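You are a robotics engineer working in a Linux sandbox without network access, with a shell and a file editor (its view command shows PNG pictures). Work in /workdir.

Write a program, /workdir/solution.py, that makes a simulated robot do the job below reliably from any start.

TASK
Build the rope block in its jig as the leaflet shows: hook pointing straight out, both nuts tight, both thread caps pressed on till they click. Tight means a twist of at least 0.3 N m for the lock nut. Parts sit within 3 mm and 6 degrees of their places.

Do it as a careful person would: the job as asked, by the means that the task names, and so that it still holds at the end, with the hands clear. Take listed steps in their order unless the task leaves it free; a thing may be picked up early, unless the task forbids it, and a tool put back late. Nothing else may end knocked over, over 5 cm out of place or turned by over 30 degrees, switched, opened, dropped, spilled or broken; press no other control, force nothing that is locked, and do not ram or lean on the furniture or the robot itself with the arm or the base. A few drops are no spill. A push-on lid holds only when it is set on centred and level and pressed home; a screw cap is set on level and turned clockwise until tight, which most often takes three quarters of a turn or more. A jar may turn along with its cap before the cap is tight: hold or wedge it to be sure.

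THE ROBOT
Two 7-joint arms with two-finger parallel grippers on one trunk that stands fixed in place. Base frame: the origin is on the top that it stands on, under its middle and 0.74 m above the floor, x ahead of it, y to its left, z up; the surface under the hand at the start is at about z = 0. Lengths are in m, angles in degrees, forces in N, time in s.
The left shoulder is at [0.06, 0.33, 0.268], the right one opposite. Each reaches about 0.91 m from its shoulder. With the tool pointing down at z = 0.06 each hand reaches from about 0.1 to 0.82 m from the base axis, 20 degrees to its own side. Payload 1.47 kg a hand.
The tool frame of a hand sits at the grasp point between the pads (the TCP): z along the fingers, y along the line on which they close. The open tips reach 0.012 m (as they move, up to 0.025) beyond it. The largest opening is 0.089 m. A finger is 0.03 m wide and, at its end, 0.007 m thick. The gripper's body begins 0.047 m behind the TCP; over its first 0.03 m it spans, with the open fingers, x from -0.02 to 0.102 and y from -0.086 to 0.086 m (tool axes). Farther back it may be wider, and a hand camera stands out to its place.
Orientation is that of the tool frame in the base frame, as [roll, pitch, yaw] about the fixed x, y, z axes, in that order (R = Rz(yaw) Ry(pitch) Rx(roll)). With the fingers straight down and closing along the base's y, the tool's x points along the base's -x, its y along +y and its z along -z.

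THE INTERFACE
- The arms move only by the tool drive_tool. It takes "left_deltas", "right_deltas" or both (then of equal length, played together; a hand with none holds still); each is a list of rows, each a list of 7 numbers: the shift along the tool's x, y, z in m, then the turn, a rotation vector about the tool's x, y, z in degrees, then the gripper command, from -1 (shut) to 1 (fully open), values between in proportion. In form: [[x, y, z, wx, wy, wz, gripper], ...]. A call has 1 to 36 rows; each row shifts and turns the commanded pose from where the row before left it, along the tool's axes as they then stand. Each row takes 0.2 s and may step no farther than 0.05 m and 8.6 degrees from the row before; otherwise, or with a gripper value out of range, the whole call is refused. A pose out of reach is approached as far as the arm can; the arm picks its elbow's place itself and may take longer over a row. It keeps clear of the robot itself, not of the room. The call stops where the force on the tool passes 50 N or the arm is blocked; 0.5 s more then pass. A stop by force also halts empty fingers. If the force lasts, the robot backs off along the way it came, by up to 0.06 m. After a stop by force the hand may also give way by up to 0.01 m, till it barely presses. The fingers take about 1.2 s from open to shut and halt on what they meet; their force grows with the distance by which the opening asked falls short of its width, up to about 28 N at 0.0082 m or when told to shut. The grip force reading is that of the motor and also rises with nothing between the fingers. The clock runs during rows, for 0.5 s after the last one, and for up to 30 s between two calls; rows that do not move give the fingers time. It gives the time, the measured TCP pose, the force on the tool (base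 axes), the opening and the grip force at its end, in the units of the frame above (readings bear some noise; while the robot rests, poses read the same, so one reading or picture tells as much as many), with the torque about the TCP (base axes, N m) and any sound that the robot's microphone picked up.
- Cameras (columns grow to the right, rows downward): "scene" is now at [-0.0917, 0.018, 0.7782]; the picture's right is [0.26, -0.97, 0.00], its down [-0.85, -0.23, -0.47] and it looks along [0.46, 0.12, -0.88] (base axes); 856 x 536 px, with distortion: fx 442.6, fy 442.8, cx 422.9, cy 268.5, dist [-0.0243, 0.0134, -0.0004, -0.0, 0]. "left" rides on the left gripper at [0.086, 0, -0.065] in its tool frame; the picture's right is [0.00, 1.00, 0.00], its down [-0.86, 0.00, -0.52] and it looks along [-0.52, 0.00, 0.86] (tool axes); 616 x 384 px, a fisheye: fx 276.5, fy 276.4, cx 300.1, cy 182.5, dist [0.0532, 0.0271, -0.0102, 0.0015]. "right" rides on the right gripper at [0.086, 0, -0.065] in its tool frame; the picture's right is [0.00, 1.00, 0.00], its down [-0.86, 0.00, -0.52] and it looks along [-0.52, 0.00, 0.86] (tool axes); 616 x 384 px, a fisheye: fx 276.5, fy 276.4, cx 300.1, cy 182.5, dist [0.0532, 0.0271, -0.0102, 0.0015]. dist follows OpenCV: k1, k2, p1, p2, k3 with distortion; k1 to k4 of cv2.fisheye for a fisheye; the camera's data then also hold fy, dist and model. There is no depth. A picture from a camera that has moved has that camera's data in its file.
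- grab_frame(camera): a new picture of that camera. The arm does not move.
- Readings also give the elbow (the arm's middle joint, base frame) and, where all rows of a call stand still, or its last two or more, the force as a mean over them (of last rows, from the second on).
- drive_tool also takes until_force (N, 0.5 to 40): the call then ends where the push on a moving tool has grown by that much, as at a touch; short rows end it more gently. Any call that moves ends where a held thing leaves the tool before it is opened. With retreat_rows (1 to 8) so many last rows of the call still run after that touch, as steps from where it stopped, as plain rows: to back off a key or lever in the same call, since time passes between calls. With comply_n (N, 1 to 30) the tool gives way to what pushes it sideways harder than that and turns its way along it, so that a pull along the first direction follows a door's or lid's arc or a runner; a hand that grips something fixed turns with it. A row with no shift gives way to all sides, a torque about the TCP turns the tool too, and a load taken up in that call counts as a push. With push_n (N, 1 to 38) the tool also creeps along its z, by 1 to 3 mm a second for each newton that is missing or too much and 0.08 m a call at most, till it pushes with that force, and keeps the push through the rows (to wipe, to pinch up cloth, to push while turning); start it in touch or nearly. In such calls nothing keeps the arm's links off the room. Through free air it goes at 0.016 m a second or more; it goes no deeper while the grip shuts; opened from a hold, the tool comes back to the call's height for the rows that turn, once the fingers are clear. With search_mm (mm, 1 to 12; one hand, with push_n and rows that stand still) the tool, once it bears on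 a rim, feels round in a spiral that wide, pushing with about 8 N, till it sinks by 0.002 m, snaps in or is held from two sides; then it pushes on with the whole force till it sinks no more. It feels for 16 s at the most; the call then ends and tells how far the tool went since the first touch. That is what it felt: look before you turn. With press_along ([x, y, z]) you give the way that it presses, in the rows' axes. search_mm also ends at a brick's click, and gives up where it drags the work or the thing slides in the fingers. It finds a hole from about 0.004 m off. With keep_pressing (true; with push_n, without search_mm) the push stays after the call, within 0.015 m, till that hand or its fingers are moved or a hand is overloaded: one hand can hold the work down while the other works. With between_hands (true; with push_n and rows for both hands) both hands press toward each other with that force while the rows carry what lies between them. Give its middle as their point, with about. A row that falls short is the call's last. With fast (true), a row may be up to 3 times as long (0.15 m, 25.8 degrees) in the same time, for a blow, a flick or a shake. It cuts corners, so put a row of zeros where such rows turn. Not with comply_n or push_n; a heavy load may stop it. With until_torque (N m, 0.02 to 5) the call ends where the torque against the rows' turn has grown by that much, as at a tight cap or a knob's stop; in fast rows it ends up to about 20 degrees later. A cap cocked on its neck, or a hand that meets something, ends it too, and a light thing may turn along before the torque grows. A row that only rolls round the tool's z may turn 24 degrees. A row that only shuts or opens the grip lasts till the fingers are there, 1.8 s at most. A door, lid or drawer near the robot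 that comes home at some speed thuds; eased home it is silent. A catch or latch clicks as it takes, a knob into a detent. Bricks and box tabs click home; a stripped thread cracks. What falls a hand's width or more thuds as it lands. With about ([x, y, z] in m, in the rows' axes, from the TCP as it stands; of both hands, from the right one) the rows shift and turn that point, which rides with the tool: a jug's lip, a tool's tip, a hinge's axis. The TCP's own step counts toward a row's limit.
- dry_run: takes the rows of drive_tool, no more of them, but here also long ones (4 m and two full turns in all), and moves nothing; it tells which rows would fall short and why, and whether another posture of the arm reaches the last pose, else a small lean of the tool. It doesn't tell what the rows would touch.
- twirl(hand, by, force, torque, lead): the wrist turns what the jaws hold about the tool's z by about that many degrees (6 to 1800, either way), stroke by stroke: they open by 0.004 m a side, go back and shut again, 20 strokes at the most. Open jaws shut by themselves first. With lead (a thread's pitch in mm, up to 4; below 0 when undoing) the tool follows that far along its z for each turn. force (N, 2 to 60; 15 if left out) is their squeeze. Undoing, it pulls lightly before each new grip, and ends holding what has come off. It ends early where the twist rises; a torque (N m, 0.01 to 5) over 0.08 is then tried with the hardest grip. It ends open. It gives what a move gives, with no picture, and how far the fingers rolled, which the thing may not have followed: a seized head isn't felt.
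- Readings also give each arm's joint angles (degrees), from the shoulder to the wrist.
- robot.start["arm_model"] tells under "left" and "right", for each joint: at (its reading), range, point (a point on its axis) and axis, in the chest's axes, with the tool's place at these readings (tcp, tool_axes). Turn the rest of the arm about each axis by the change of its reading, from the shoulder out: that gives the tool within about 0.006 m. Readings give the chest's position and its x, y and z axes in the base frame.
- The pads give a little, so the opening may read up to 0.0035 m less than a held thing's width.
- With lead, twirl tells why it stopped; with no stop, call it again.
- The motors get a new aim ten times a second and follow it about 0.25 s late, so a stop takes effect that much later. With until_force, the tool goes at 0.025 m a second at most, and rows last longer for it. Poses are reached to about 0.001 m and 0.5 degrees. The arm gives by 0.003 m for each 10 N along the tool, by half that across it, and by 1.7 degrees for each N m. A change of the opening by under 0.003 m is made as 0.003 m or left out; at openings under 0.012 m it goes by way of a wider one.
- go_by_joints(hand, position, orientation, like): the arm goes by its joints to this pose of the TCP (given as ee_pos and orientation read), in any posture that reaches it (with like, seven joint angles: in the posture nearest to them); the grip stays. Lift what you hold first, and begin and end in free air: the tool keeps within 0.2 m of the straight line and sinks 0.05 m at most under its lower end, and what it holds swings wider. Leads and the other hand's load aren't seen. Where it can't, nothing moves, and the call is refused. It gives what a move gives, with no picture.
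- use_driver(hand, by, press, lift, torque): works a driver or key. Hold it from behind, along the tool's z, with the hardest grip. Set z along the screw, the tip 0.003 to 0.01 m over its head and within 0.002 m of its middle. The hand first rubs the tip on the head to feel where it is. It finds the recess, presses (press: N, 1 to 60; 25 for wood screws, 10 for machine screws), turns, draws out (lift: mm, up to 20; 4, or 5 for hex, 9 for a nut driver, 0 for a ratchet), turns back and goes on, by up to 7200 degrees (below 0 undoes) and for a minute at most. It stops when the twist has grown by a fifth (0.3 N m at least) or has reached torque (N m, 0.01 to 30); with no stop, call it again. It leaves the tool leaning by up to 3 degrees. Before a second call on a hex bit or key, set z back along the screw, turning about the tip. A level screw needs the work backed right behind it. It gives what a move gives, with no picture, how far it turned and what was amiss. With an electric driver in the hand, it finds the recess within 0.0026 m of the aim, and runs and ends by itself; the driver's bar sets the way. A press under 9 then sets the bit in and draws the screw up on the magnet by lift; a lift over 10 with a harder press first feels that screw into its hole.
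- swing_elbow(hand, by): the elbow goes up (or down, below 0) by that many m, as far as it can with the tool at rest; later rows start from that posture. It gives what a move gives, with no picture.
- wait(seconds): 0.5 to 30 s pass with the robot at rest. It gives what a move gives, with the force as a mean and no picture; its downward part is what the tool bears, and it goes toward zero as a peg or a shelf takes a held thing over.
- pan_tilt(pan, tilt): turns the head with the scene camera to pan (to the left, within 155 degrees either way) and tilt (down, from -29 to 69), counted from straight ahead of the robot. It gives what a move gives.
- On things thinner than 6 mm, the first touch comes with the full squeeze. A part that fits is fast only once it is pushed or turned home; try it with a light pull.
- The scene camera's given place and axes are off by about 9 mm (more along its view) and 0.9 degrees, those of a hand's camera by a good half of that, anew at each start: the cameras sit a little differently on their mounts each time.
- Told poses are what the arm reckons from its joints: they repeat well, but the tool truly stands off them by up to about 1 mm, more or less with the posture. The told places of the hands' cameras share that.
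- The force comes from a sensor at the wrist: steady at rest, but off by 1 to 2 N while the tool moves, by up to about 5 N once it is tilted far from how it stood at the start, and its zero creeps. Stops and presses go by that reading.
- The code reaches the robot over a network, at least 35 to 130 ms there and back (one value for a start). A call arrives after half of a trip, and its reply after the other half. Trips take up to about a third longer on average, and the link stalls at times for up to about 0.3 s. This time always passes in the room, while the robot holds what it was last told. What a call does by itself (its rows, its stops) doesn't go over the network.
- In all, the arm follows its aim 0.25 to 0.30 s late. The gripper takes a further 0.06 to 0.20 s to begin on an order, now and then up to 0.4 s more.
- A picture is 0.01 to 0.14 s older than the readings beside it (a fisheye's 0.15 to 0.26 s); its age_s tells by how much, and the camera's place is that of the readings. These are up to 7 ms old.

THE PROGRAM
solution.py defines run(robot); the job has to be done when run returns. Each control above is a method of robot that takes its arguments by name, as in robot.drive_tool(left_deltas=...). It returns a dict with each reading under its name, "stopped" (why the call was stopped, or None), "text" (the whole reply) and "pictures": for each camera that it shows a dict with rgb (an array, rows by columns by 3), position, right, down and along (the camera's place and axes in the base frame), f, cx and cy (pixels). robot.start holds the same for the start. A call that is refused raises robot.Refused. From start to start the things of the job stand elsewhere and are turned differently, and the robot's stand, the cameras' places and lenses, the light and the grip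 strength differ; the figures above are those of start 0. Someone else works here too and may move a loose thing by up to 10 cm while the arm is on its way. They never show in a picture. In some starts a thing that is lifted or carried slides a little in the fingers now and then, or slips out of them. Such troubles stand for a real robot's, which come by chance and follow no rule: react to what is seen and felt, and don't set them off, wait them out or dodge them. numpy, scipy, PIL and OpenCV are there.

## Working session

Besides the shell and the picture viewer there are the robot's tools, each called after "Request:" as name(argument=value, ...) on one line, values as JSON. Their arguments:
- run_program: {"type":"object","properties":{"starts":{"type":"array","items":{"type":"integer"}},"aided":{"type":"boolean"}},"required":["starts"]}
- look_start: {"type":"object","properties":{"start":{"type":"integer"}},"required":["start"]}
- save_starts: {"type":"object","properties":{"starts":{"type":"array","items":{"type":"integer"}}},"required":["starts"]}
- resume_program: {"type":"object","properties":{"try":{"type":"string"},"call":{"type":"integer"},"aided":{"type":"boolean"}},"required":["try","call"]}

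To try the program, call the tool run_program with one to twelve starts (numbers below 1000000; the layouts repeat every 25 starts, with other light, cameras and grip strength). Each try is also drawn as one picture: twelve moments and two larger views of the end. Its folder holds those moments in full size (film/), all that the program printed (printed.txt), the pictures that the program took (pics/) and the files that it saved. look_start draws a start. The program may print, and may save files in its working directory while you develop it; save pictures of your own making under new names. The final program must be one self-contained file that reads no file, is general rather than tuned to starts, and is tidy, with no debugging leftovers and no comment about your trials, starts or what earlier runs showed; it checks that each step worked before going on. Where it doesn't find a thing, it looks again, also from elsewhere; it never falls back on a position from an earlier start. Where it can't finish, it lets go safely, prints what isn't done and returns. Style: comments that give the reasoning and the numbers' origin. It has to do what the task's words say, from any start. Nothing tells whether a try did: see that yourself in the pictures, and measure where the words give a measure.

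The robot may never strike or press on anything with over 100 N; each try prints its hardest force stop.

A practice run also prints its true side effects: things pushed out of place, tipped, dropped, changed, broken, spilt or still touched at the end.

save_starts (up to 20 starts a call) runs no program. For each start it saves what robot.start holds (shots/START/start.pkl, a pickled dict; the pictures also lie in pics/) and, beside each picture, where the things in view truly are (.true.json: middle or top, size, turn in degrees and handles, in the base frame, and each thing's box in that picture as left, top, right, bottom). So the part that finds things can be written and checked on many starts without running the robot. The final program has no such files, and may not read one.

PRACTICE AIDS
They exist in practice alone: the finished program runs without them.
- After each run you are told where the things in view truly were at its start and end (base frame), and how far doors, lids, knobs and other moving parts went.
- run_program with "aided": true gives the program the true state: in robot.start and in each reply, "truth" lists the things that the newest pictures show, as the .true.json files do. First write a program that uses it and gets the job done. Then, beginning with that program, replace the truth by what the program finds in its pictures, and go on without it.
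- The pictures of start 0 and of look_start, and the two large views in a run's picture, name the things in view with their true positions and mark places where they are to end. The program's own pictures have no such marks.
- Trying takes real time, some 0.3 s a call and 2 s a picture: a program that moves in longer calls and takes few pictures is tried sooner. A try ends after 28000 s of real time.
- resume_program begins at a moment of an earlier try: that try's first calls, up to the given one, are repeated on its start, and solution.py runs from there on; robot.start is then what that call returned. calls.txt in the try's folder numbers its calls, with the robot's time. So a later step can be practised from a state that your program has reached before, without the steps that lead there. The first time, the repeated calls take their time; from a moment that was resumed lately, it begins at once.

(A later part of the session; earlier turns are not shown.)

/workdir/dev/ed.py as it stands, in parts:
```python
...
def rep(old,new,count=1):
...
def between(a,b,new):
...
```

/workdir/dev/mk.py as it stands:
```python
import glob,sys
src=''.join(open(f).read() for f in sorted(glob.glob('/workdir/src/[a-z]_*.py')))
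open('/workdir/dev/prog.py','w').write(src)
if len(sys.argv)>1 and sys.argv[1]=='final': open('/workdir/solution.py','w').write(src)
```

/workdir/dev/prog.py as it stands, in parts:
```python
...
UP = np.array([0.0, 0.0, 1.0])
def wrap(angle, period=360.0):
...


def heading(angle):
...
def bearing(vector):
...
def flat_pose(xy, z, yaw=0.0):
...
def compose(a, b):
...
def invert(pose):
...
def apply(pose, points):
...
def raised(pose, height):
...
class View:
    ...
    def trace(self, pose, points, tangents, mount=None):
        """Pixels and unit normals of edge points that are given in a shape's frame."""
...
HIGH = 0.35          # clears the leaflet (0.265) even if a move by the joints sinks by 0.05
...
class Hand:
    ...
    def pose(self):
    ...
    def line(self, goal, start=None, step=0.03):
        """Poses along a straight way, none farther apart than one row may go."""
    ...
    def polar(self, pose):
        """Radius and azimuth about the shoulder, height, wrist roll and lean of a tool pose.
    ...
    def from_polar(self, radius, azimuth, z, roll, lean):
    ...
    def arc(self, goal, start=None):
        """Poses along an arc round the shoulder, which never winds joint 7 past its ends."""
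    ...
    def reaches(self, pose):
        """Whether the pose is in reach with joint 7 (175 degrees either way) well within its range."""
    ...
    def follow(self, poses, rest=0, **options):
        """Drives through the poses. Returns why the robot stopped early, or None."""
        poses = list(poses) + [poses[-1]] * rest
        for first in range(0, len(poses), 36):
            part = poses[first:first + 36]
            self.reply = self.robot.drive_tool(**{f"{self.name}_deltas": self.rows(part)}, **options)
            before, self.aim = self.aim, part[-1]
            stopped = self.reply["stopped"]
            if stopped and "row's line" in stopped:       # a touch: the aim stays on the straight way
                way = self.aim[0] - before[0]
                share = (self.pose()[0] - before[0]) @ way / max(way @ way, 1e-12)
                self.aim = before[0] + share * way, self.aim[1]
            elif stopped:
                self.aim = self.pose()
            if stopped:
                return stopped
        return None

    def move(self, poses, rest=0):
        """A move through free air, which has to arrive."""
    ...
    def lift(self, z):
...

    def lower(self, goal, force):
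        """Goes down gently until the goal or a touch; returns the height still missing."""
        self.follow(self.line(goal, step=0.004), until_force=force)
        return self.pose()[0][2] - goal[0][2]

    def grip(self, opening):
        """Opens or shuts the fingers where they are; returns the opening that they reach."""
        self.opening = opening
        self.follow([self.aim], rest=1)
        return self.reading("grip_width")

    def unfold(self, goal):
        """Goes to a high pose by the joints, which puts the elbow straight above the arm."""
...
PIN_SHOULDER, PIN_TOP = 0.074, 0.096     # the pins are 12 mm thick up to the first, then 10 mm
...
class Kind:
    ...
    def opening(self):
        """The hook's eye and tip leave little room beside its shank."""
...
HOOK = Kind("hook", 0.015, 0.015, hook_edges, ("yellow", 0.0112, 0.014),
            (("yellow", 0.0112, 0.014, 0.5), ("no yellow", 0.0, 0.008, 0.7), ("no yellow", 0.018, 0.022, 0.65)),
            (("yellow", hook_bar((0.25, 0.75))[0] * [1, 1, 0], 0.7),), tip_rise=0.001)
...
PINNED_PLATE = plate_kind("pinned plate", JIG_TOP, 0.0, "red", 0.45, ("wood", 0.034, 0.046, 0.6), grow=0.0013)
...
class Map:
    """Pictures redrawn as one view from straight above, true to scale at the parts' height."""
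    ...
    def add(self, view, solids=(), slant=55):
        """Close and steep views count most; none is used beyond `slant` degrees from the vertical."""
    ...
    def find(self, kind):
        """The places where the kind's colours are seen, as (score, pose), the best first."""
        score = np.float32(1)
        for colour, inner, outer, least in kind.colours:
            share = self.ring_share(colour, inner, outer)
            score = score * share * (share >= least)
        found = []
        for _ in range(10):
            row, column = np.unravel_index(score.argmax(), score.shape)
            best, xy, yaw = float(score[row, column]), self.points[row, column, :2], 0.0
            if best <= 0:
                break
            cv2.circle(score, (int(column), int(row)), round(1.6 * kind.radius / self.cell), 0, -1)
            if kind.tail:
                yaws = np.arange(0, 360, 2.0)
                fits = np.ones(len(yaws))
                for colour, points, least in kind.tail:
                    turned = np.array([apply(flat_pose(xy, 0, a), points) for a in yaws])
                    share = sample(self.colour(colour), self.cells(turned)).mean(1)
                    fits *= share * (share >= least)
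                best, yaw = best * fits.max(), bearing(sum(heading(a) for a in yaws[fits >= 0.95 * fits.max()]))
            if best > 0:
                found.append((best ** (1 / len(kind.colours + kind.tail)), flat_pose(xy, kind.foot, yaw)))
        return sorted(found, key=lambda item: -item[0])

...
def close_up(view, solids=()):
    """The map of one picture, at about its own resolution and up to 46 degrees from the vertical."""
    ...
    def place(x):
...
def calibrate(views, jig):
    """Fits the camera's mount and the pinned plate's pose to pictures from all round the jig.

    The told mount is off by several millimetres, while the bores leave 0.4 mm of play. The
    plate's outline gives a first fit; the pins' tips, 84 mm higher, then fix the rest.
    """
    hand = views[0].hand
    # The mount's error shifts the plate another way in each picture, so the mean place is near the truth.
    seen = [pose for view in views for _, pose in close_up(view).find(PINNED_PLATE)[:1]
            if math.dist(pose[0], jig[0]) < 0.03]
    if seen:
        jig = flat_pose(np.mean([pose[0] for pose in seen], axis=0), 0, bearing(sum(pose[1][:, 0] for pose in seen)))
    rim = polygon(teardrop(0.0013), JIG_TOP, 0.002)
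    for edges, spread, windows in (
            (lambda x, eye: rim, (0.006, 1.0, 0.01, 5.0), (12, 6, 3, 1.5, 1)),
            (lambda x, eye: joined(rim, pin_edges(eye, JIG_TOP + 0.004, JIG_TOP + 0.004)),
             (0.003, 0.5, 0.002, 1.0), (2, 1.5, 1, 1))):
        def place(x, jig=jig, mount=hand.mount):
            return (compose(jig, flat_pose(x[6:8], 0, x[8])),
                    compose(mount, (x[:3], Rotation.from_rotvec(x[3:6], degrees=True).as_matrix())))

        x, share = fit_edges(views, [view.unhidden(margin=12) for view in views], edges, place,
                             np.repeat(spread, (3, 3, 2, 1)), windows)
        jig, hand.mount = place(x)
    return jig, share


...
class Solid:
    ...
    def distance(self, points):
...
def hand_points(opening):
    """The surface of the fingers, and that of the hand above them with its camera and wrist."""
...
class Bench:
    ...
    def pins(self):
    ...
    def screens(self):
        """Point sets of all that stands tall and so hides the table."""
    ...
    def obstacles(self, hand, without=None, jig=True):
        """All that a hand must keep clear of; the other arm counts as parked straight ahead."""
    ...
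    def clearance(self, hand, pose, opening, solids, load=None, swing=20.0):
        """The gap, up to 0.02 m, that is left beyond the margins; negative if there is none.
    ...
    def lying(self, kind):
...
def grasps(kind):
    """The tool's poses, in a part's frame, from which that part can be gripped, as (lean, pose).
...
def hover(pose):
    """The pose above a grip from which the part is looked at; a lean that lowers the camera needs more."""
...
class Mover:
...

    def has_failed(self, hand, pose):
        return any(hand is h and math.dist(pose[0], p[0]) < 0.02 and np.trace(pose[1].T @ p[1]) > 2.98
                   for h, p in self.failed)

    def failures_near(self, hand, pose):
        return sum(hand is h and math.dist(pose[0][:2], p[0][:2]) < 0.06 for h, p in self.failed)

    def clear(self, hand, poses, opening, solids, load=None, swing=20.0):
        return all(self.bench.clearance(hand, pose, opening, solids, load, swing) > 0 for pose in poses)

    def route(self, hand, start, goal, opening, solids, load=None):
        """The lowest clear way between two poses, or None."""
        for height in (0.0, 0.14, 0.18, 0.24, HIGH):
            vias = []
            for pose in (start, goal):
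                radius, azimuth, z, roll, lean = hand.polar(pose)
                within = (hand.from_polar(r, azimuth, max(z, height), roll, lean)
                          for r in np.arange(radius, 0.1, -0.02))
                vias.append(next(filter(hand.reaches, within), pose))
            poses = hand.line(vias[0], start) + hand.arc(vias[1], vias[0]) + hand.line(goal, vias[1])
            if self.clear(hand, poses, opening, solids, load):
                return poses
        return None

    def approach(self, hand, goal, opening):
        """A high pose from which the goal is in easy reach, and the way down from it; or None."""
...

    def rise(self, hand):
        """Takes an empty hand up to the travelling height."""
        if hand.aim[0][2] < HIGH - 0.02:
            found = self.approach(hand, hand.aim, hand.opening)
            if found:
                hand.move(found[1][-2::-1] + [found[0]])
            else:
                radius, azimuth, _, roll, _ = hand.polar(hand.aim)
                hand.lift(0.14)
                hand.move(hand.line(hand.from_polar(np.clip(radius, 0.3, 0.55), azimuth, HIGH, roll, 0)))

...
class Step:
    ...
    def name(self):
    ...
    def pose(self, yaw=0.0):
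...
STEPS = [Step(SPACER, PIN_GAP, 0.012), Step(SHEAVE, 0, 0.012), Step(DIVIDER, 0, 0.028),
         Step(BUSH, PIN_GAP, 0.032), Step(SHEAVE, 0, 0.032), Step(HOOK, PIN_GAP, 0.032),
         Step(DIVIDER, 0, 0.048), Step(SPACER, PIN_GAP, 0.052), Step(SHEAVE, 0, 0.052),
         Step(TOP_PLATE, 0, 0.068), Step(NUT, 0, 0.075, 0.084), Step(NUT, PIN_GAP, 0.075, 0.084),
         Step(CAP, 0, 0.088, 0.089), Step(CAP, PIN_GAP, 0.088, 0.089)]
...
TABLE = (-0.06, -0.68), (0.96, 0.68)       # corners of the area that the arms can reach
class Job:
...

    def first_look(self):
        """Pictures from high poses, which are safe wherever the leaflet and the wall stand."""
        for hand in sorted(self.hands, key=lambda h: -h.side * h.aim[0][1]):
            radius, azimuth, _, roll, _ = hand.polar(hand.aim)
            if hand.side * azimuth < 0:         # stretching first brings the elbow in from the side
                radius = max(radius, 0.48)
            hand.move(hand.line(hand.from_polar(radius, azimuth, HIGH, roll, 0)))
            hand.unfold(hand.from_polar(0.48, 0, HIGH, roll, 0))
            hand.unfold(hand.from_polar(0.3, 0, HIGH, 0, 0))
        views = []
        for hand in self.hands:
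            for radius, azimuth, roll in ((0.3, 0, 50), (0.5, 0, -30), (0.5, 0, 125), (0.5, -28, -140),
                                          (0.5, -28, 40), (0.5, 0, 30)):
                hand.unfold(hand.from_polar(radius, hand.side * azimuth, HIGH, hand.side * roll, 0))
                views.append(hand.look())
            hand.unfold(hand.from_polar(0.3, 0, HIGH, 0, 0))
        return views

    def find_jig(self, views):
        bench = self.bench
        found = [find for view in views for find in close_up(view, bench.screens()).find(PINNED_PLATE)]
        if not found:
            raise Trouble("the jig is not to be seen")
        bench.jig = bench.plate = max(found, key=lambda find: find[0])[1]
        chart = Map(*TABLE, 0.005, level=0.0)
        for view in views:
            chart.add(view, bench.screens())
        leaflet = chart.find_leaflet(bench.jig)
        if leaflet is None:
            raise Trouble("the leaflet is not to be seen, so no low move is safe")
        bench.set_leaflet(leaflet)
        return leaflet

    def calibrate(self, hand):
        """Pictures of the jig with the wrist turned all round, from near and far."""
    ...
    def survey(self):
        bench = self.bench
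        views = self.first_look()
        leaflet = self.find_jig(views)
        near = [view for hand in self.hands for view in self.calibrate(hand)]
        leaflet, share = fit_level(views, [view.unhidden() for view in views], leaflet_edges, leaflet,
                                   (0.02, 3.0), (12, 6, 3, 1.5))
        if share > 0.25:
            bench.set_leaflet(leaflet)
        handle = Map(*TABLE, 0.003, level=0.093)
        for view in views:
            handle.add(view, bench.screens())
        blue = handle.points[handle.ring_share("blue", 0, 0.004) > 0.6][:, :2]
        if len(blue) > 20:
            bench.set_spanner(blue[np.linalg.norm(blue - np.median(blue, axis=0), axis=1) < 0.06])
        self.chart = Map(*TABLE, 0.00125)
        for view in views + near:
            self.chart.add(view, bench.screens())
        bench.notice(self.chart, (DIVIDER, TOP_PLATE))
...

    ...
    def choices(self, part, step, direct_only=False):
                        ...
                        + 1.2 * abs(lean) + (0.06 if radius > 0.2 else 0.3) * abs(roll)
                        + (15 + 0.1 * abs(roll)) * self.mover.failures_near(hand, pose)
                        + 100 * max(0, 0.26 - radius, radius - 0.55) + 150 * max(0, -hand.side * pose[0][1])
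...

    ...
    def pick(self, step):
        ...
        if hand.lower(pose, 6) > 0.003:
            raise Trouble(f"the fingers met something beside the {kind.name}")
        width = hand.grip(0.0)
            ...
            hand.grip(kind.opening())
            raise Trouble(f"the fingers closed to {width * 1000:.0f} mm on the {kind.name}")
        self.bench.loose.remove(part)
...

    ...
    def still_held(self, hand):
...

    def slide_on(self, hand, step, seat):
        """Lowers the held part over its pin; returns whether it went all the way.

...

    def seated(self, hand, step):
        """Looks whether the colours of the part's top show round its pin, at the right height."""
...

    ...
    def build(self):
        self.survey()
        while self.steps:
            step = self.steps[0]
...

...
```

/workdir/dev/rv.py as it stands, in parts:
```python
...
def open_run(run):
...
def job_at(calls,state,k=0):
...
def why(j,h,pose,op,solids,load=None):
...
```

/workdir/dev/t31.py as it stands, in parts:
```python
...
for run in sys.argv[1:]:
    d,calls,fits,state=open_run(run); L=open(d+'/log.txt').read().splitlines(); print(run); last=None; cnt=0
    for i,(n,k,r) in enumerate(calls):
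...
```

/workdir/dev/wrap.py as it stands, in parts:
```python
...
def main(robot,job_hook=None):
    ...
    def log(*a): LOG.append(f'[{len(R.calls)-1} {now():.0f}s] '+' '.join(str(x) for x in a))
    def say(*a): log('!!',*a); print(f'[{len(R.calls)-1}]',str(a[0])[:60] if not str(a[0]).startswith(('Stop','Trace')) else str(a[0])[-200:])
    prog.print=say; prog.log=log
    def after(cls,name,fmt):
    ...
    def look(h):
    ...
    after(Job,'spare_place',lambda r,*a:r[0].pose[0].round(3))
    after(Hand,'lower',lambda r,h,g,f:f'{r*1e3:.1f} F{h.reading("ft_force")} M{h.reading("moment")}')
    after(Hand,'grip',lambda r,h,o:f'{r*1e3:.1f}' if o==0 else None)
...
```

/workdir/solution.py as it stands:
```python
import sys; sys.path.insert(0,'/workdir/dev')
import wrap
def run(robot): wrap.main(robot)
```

```bash
cd /workdir/dev && cat > t32.py <<'E'
from rv import *
import collections
for run,k,xy in (('025_start304',8,(.038,.188)),('025_start317',7,(.162,.322)),('025_start318',3,(.046,.201))):
    d,calls,fits,state=open_run(run); j=job_at(calls,state,k); b=j.bench; st=STEPS[k]
    part=min(b.lying(st.kind),key=lambda p:math.dist(p.pose[0][:2],xy)); print(run,part.pose[0].round(3))
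    for h in j.hands:
        S=b.obstacles(h,without=part); R=collections.defaultdict(list); W=collections.Counter()
        for lean,g in grasps(st.kind):
            p=compose(part.pose,g); op=st.kind.opening()
            if not h.reaches(p): continue
            if b.clearance(h,p,op,S)<=0: W[why(j,h,p,op,S).split(' at ')[1].split(' ext')[0]]+=1; continue
            a=j.mover.clear(h,[raised(p,z) for z in(0,.015,.035,.055)],op,S); c=a and j.mover.approach(h,hover(p),op) is not None
            R[lean].append(f"{h.polar(p)[3]:.0f}{'' if c else 'a' if a else 'd'}")
        print(' ',h.name,{l:' '.join(v) for l,v in R.items()},dict(W.most_common(4)))
E
python3 t32.py
```

```text
025_start304 [0.039 0.188 0.   ]
  left {20: '-67a -52a -37a -22a -7a 8a 23a 38a 53a 68a', -20: '113a 128a 143a -142a -127a -112a', 28: '-80a -65a -51a -36a 38a 52a 67a 82a', -30: '100a 115a 130a 144a -143a -128a -113a -98a', -40: '-85a 87a 102a 116a 131a 145a -143a -129a -114a -100a'} {'[0.   0.   0.35]': 6, '[0.06  0.33  0.175]': 3}
  right {0: '88a 103a 118a 133a 148a -152a -137a -122a -107a -92a -77a -62a -47a 28a 43a 58a 73a', -6: '87a 117d 133d 148d -152d -137d -107d -92a -77a -62a -47a 28a 43a 57a 72a', 10: '88a 103a 118a 133a 148a -152 -138a -123a -108a -93a -63d -48d 28d 43d 73d', -12: '87a 117d -137d -107d -92a -77a -62a -47a 27a 42a 57a 72a', 20: '88a 103a 118a 133a 148a -152 -137 -122a -107a -92a 73d', -20: '88a -107d -92a -77a -62a -47a 28a 43a 58a 73a', 28: '87a 102a 117a 132a -152 -137 -122a -107a -92a 72d', -30: '88a -108d -93a -78a -63a -48a 28a 43a 58a 73a', -40: '89a -108d -93a -78a -63a -48a 28a 43a 58a 73a'} {'[0.06  0.33  0.175]': 70, '[0.   0.   0.35]': 9}
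025_start317 [0.165 0.324 0.   ]
  left {20: '-26 -11 3 18', 28: '-54 -40 -25 -11 3 18 32 47 61', -30: '-119 126', -40: '-135 -121 -107 114 128 142'} {'[0.06  0.33  0.175]': 13}
  right {10: '-111d -96d -81d -66d -51d', 20: '-141d -126d -111d -96d -81d -66d', -20: '39d', 28: '-141d -126d -110d -95d -80d', -30: '39d', -40: '100d 24a 40a 55a 85d'} {'[0.06  0.33  0.175]': 129}
025_start318 [0.045 0.203 0.   ]
  left {20: '-53a -38a -23a -8a 7a 22a 36a 51a', -20: '127a 142a -129a', 28: '-81a -66a -52a -37a 21a 36a 50a 65a 80a', -30: '99a 114a 129a 143a -145a -130a -116a -101a', -40: '-88a 86a 101a 116a 130a 144a -146a -132a -117a -103a'} {'[0.   0.   0.35]': 4, '[0.06  0.33  0.175]': 2}
  right {0: '88d 103d 118d 133d 148d -152d -137d -122d -107d -92d -77d -62d 43d 58d 73d', -6: '88d 103d -122d -106d -91d -76d -61a 43a 58a 73d', 10: '89d 104d 119a 134a 148a -152a -137a -122a -107d -92d 74d', -12: '88d -106d -91d -76a -61a 43a 58a 73a', 20: '88d 103a 118a 133a 148a -152 -137 -122a -107a -91d 73d', -20: '89d -107d -92d -77a -62a -47a 43a 58a 73a', 28: '88d 103a 118a 133a -151 -136 -121 -106a -91d 73d', -30: '89d -107d -92d -77a -62a -47a 14a 29a 44a 59a 74a', -40: '89a -108d -93a -78a -63a -47a 14a 29a 44a 59a 74a'} {'[0.06  0.33  0.175]': 86, '[0.   0.   0.35]': 7}
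```

```bash
cd /workdir/dev && cat > e31.py <<'E'
from ed import *
between('    def has_failed(self, hand, pose):','    def clear(self, hand','''    def has_failed(self, hand, pose):
        return any(hand is h and math.dist(pose[0], p[0]) < 0.02 and np.trace(pose[1].T @ p[1]) > 2.98
                   for h, p in self.failed)

    def failures_near(self, hand, pose):
        """How often the arm has failed with its wrist about there."""
        return sum(hand is h and math.dist(apply(pose, (0, 0, -0.25)), apply(p, (0, 0, -0.25))) < 0.05
                   for h, p in self.failed)

''')
rep('''+ (15 + 0.1 * abs(roll)) * self.mover.failures_near(hand, pose)''','''+ 25 * self.mover.failures_near(hand, hover(pose))''')
between('    def route(self, hand','    def rise(self','''    def ways_up(self, hand, pose, height):
        """Ways from a pose up to a height: straight up, or else first out of the robot's corners."""
        radius, azimuth, z, roll, lean = hand.polar(pose)
        within = (hand.from_polar(r, azimuth, max(z, height), roll, lean) for r in np.arange(radius, 0.1, -0.02))
        yield [pose] + hand.line(next(filter(hand.reaches, within), pose), pose)
        if radius < 0.25 or abs(azimuth) > 70:
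            for limit in (60, 30, 0) if radius < 0.25 else (70,):
                out = hand.from_polar(max(radius, 0.28), np.clip(azimuth, -limit, limit), z, roll, lean)
                yield [pose] + hand.arc(out, pose) + hand.line(raised(out, max(0, height - z)), out)

    def route(self, hand, start, goal, opening, solids, load=None):
        """The lowest clear way between two poses, or None."""
        if not self.clear(hand, [goal], opening, solids, load):
            return None
        for height in (0.0, 0.14, 0.18, 0.24, HIGH):
            ups, downs = ([way for way in self.ways_up(hand, pose, height)
                           if self.clear(hand, way[1:], opening, solids, load)] for pose in (start, goal))
            for up, down in itertools.product(ups, downs):
                across = hand.arc(down[-1], up[-1])
                if self.clear(hand, across, opening, solids, load):
                    return up[1:] + across + down[-2::-1]
        return None

    def approach(self, hand, goal, opening):
        """A high pose from which the goal is in easy reach, and the way down from it; or None."""
        radius, azimuth, _, roll, lean = hand.polar(goal)
        solids = self.bench.obstacles(hand)
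        for r, limit, tilt in ((np.clip(radius, 0.3, 0.55), 80, 0), (0.48, 80, 0), (0.48, 80, lean),
                               (0.38, 80, 0), (0.38, 30, 0)):
            high = hand.from_polar(r, np.clip(azimuth, -limit, limit), HIGH, roll, tilt)
            if self.clear(hand, [high], opening, solids):
                way = self.route(hand, high, goal, opening, solids)
                if way:
                    return high, way
        return None

''')
# the search at a ledge
between('    def lower(self, goal, force):','    def grip(self','''    def lower(self, goal, force, step=0.004):
        """Goes down gently until the goal or a touch; returns the height still missing."""
        self.follow(self.line(goal, step=step), until_force=force)
        return self.pose()[0][2] - goal[0][2]

    def rub(self, poses, force):
        """Follows level poses while the robot keeps up a push downward."""
        level = [raised(pose, self.aim[0][2] - pose[0][2]) for pose in poses]
        self.follow(level, push_n=force, press_along=[float(v) for v in -self.aim[1][2]])
        self.aim = raised(self.aim, self.pose()[0][2] - self.aim[0][2])

''')
between('    def slide_on(self','    def seated(self','''    def feel_for_hole(self, hand, step):
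        """Rubs the held part round on the ledge where it has caught; returns whether it sank in.

        The spiral's turns lie 0.45 mm apart, about the play of a bore, and it ends 2.5 mm out.
        A plate is rocked as well, for its second hole. A push of 2 N does not tilt the part.
        """
        hole = flat_pose(apply(self.bench.plate, (step.x, 0, 0)), 0)
        tool, level = compose(invert(hole), hand.aim), hand.pose()[0][2]
        poses = []
        for angle in 214 * np.sqrt(np.arange(1, 91)):           # 0.5 mm apart
            radius = 0.00045 * angle / 360
            rock = 700 * radius * heading(1.6 * angle)[1] if step.kind.foot else 0.0
            poses.append(compose(hole, compose(flat_pose(radius * heading(angle), 0, rock), tool)))
        for first in range(0, len(poses), 5):
            hand.rub(poses[first:first + 5], 2)
            if hand.pose()[0][2] < level - 0.0015:
                return True
        return False

    def slide_on(self, hand, step, seat):
        """Lowers the held part over its pin; returns whether it went all the way.

        It may catch on the pin's tip, on its shoulder or on the bush. A stop comes 0.25 s late,
        so the way down is slow: more than a few newtons would tilt the part in the fingers.
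        """
        hand.move(hand.line(raised(seat, hand.aim[0][2] - seat[0][2])))
        hand.move(hand.line(raised(seat, PIN_TOP + 0.004 - step.pose()[0][2]), step=0.01), rest=2)
        # On the lowest seats the hand would meet the pins' tips; the part slides the rest alone.
        body = apply(seat, hand_points(round(step.kind.opening(), 3))[1])
        short = next(z for z in np.arange(0.0005, 0.06, 0.001)
                     if all(pin.distance(body + z * UP).min() > 0.002 for pin in self.bench.pins()))
        goal = raised(seat, short)
        for _ in range(12):
            self.still_held(hand)
            missing = hand.lower(goal, 1.5 if step.kind.tail else 2.5, 0.0012)
            if missing < 0.002:
                return True
            if not self.feel_for_hole(hand, step):
                break
            goal = np.r_[hand.pose()[0][:2], goal[0][2]], hand.aim[1]
            hand.follow([raised(goal, hand.aim[0][2] - goal[0][2])])        # takes the side load off
        # Once the hook is well over the bush, lifting it would draw the bush off too; let go, it settles.
        if step.kind is HOOK and missing < 0.01:
            return True
        hand.lift(seat[0][2] + 0.135 - step.pose()[0][2])
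        return False

''')
# more tries for the cheap failures, and a second round of first pictures
rep('''        for _ in range(10):
            try:
                self.place(step)''','''        for _ in range(25):
            try:
                self.place(step)''')
E
python3 e31.py; python3 mk.py; python3 t32.py 2>&1 | cut -c1-420 | grep -v right; cat rec.py
```

```text
025_start304 [0.039 0.188 0.   ]
  left {20: '-67 -52 -37a -22a -7a 8 23 38 53 68', -20: '113 128 143a -142 -127 -112', 28: '-80a -65a -51a -36a 38 52 67 82', -30: '100a 115a 130a 144a -143 -128 -113 -98', -40: '-85 87a 102a 116a 131a 145a -143 -129 -114 -100'} {'[0.   0.   0.35]': 6, '[0.06  0.33  0.175]': 3}
025_start317 [0.165 0.324 0.   ]
  left {20: '-26 -11 3 18', 28: '-54 -40 -25 -11 3 18 32 47 61', -30: '-119 126', -40: '-135 -121 -107 114 128 142'} {'[0.06  0.33  0.175]': 13}
025_start318 [0.045 0.203 0.   ]
  left {20: '-53 -38 -23 -8 7 22 36 51', -20: '127 142 -129', 28: '-81 -66a -52a -37a 21 36 50 65 80', -30: '99a 114a 129a 143a -145 -130 -116 -101', -40: '-88 86a 101a 116a 130a 144a -146 -132 -117 -103'} {'[0.   0.   0.35]': 4, '[0.06  0.33  0.175]': 2}
import pickle, numpy as np
class Rec:
    "Development only: passes calls on to the robot and keeps them for offline study."
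    def __init__(s,robot):
        s._r=robot; s.start=robot.start; s.Refused=robot.Refused; s.calls=[('start',{},robot.start)]
    def __getattr__(s,name):
        f=getattr(s._r,name)
        def g(**kw):
            r=f(**kw); s.calls.append((name,kw,r)); return r
        return g
    def save(s,name='calls.pkl'):
        pickle.dump(s.calls,open(name,'wb'))
```

```bash
cd /workdir/dev && cat > t33.py <<'E'
from rv import *
# every jump of a loose part in the truth, with the call that it happened in
for run in sys.argv[1:]:
    d,calls,fits,state=open_run(run); prev={}; print(run[-3:]); L=open(d+'/log.txt').read().splitlines()
    for l in L:
        if '!!' in l and any(w in l for w in('met something','closed to','left the tool','slipped')):
            c=int(l[1:].split()[0]); name=l.split('!! ')[1].split(' on the')[0].split()[-1 if 'plate' not in l.split(':')[0] else 0]
            n,k,r=next(x for x in calls[c::-1] if x[0]=='drive_tool'); h=[x for x in('left','right') if x+'_deltas' in k][0]; p=np.array(r[h+'_ee_pos']); o=[]
            for i in (c-7,c-3,c,c+6):
                T=[t for t in next(r for n,k,r in calls[i::-1] if 'truth' in r)['truth'] if name in t['name']]
                if T: t=min(T,key=lambda t:math.dist(t['centre'][:2],p[:2])); o.append(f"{t['centre']}{t['yaw']:.0f}".replace('0.','.').replace(' ',''))
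            print('  ',c,name,l.split(': ')[1][:18],p.round(3),*o)
E
python3 t33.py 025_start304 025_start308 025_start309 025_start315 025_start317
```

```text
304
   141 sheave the fingers met so [0.363 0.352 0.033] [.362,.353,.008]-170 [.362,.353,.008]-170 [.334,.416,.008]-170 [.333,.417,.008]-170
308
   359 sheave the fingers met so [0.252 0.392 0.034] [.251,.392,.008]4 [.251,.392,.008]4 [.263,.442,.008]6 [.263,.442,.008]6
309
   145 sheave the left arm did n [0.321 0.041 0.069] [.321,.04,.008]110 [.321,.04,.008]110 [.321,.04,.008]105 [.321,.04,.008]105
   299 divider the fingers closed [ 0.714 -0.046  0.043] [.726,-.047,.016]-2 [.726,-.047,.016]-2 [.732,-.011,.016]-8 [.732,-.011,.016]-8
   313 divider the fingers closed [ 0.72  -0.008  0.044] [.732,-.011,.016]-8 [.732,-.011,.016]-8 [.742,.032,.016]-12 [.742,.032,.016]-12
   417 top the left arm did n [0.707 0.13  0.082] [.723,.13,.017]0 [.723,.13,.017]0 [.722,.131,.017]0 [.722,.131,.017]0
   516 nut the fingers closed [ 0.531 -0.087  0.027] [.531,-.086,.006]114 [.618,-.083,.006]110 [.618,-.083,.006]110 [.618,-.083,.006]110
315
   116 spacer the fingers closed [0.169 0.058 0.029] [.169,.057,.008]133 [.073,.079,.008]130 [.073,.079,.008]130 [.073,.079,.008]130
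317
   142 sheave the fingers met so [ 0.122 -0.001  0.033] [.122,.0,.008]82 [.122,.0,.008]82 [.127,.05,.008]84 [.127,.05,.008]84
   223 bush the left arm did n [0.309 0.004 0.165] [.357,.115,.008]151 [.358,.115,.008]151 [.31,.003,.008]150 [.31,.003,.008]150
```

```bash
cd /workdir/dev && cat > e32.py <<'E'
from ed import *
between('    def first_look(self):','    def find_jig(self','''    def get_ready(self):
        """Parks both arms straight ahead, first the one that stands farther out."""
        for hand in sorted(self.hands, key=lambda h: -h.side * h.aim[0][1]):
            radius, azimuth, _, roll, _ = hand.polar(hand.aim)
            if hand.side * azimuth < 0:         # stretching first brings the elbow in from the side
                radius = max(radius, 0.48)
            hand.move(hand.line(hand.from_polar(radius, azimuth, HIGH, roll, 0)))
            hand.unfold(hand.from_polar(0.48, 0, HIGH, roll, 0))
            hand.unfold(hand.from_polar(0.3, 0, HIGH, 0, 0))

    def look_round(self, places):
        """Pictures from high poses, which are safe wherever the leaflet and the wall stand."""
        views = []
        for hand in self.hands:
            for radius, azimuth, roll in places:
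                hand.unfold(hand.from_polar(radius, hand.side * azimuth, HIGH, hand.side * roll, 0))
                views.append(hand.look())
            hand.unfold(hand.from_polar(0.3, 0, HIGH, 0, 0))
        return views

''')
rep('''        views = self.first_look()
        leaflet = self.find_jig(views)
''','''        views = self.look_round(((0.3, 0, 50), (0.5, 0, -30), (0.5, 0, 125), (0.5, -28, -140),
                                 (0.5, -28, 40), (0.5, 0, 30)))
        try:
            leaflet = self.find_jig(views)
        except Trouble:
            views += self.look_round([(0.45, -25, roll) for roll in (0, 90, 150, -70, -150)] + [(0.55, 0, -130)])
            leaflet = self.find_jig(views)
''')
rep('''        self.survey()
''','''        self.get_ready()
        self.survey()
''')
between('    seen = [pose for view in views','    rim = polygon','''    finds = [find for view in views for find in close_up(view).find(PINNED_PLATE)[:1]]
    if finds:
        best = max(finds, key=lambda find: find[0])[1]
        seen = [pose for _, pose in finds if math.dist(pose[0], best[0]) < 0.025]
        jig = flat_pose(np.mean([pose[0] for pose in seen], axis=0), 0, bearing(sum(pose[1][:, 0] for pose in seen)))
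''')
E
python3 e32.py; python3 mk.py; python3 - <<'E'
s=open('wrap.py').read()
s=s.replace("after(Hand,'lower',lambda r,h,g,f:","after(Job,'feel_for_hole',lambda r,j,h,s:f'{r}')\n    after(Hand,'lower',lambda r,h,g,f,*a:")
s=s.replace("print(f'[{len(R.calls)-1}]',str(a[0])[:60] if not str(a[0]).startswith(('Stop','Trace')) else str(a[0])[-200:])","str(a[0]).startswith(('Stop','Trace','The ')) and print(str(a[0])[-200:])")
open('wrap.py','w').write(s)
E
cat > res.py <<'E'
"""Goes on with a recorded try from the beginning of step k, with the present program."""
import wrap
from rv import *
def resume(robot,run,k,then=None):
    d,calls,fits,state=open_run(run); H,V=views(calls,state,state[0]['call']+1)
    def hook(R):
        j=job_at(calls,state,k); j.robot=R; built=j.bench.built; j.bench.built=[]
        j.chart=Map(*TABLE,.00125)
        for v in list(V.values())[:26]: j.chart.add(v,j.bench.screens())
        j.bench.built=built
        for h,hue in zip(j.hands,state[k]['hues']): h.robot=R; h.reply=R.start; h.table_hue=hue
        if then: return then(j)
        j.get_ready=j.survey=lambda:None; J=prog.Job; prog.Job=lambda r:j; prog.run(R)
    wrap.main(robot,hook)
if __name__=='__main__':
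    d,calls,fits,state=open_run(sys.argv[1]); print([(k,STEPS[k].kind.name[:5],s['call']) for k,s in enumerate(state)])
E
cat > t34.py <<'E'
from rv import *
for d in sorted(glob.glob('/workdir/runs/02[35]_*')):
    try: d,calls,fits,state=open_run(d.split('/')[-1])
    except Exception: continue
    if not state: continue
    H,V=views(calls,None,state[0]['call']+1); t=[t for n,k,r in calls for t in r.get('truth',[]) if 'pinned' in t['name']][0]; o=[]
    for h in H.values():
        vs=[v for v in list(V.values())[12:26] if v.hand is h][:7]
        jig,q=calibrate(vs,flat_pose(np.array(t['centre'][:2])+.016*heading(t['yaw']),0,t['yaw']+170)); o.append(f"{math.dist(jig[0],state[0]['bench']['jig'][0])*1e3:.1f}/{q:.2f}")
    print(d[-3:],*o,end='; ')
E
python3 t34.py; (python3 t12.py $(seq 0 12) > /tmp/a.txt 2>&1 & python3 t12.py $(seq 13 24) > /tmp/b.txt 2>&1; wait); cat /tmp/a.txt /tmp/b.txt | sed 's/wall [0-9.]* //; s/\[[^]]*lean[-0-9]* gap[0-9]*\]//g; s/ gap[0-9]* RELAY//g; s/DRAG divider plate [^>]*/D/' | cut -c1-160
```

```text
200 0.6/0.90 0.0/0.92; 202 0.7/0.91 0.0/0.92; 203 0.4/0.90 0.0/0.88; 206 1.2/0.91 0.0/0.91; 207 0.5/0.92 0.0/0.93; 210 0.1/0.90 0.0/0.90; 213 0.4/0.92 0.0/0.91; 216 0.2/0.92 0.0/0.91; 221 0.8/0.90 0.0/0.89; rt5 0.4/0.89 0.0/0.90; 304 0.8/0.88 0.0/0.92; 308 0.5/0.91 0.0/0.89; 309 1.0/0.92 0.0/0.91; 315 0.7/0.91 0.0/0.89; 317 0.8/0.91 0.0/0.91; 318 1.6/0.91 0.0/0.87; 320 0.6/0.90 0.0/0.90; 0 11 llrrll[hook r0.33 roll-5 lean0]rllrrlrl
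1 13 llrllrrrlrlrrr
2 9 rrlrr[sheave r0.78 roll-22 lean-20]lrll[sheave r0.82 roll-2 lean-40]lrrlr
3 11 llrl[brass  r0.12 roll-2 lean20]llrl[spacer r0.13 roll-5 lean20]lrlrll
4 12 rlrl[brass  r0.14 roll3 lean20]llrlrrllll
5 11 rlrlll<D>rrl[sheave r0.11 roll-1 lean20]rrrlr[thread r0.13 roll-32 lean20]
6 13 llrlllrll[sheave r0.12 roll-1 lean20]rrlrl
7 14 lrrlll<D>rrlrlrrr
8 11 llrlll<D>rlrrrlrr
9 12 rrlllrrrrlrrlr
10 12 llrlll<D>rl[spacer r0.12 roll-1 lean20]lrrlrl
11 12 llrlll<D>rllrlrrr
12 13 llrlllrrlrrlrr
13 12 llrlllrllrllrr
14 14 llrlllrlrrrrrl
15 12 llrlllrll[sheave r0.13 roll3 lean20]rrrrl
16 13 rrrrrrlrr[sheave r0.12 roll-2 lean20]lrr[lock n r0.59 roll-20 lean-20]rl
17 11 lrrlll<D>rl[spacer r0.10 roll5 lean20]rrlllr
18 12 llrrrl[hook r0.38 roll10 lean0]<D>rllrrlrr
19 13 llrlll<D>rl[spacer r0.12 roll-0 lean20]lrrrll
20 13 llrrlrrrlrl<DRAG lock nut [ 0.06 -0.04  0.  ]>rrl
21 10 llrrrrrlrrrrlr
22 11 rlrlllrllrllll
23 10 rlrlll<D>rll[sheave r0.15 roll0 lean20]rrllr
24 11 llrlllrllrrlll
```

```bash
cd /workdir; ls; ls dev src; wc -l src/*.py; cat solution.py
```

```text
dev
pics
runs
shots
solution.py
src
start0
dev:
__pycache__
cal0.py
cam0.py
data.py
devsol.py
e1.py
e2.py
e3.py
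e30.py
e31.py
e32.py
ed.py
lay.py
lib0.py
lib1.py
mk.py
mont.py
prog.py
rec.py
res.py
rs.py
rv.py
stack1.py
t1.py
t10.py
t11.py
t12.py
t13.py
t14.py
t15.py
t16.py
t17.py
t18.py
t19.py
t2.py
t20.py
t21.py
t22.py
t23.py
t24.py
t25.py
t26.py
t27.py
t28.py
t29.py
t3.py
t30.py
t31.py
t32.py
t33.py
t34.py
t4.py
t5.py
t6.py
t7.py
t8.py
t9.py
view.py
wrap.py

src:
a_head.py
b_view.py
c_hand.py
d_parts.py
e_find.py
f_bench.py
g_move.py
h_job.py
   76 src/a_head.py
  157 src/b_view.py
  183 src/c_hand.py
  171 src/d_parts.py
  193 src/e_find.py
  198 src/f_bench.py
  154 src/g_move.py
  620 src/h_job.py
 1752 total
import sys; sys.path.insert(0,'/workdir/dev')
import wrap
def run(robot): wrap.main(robot)
```

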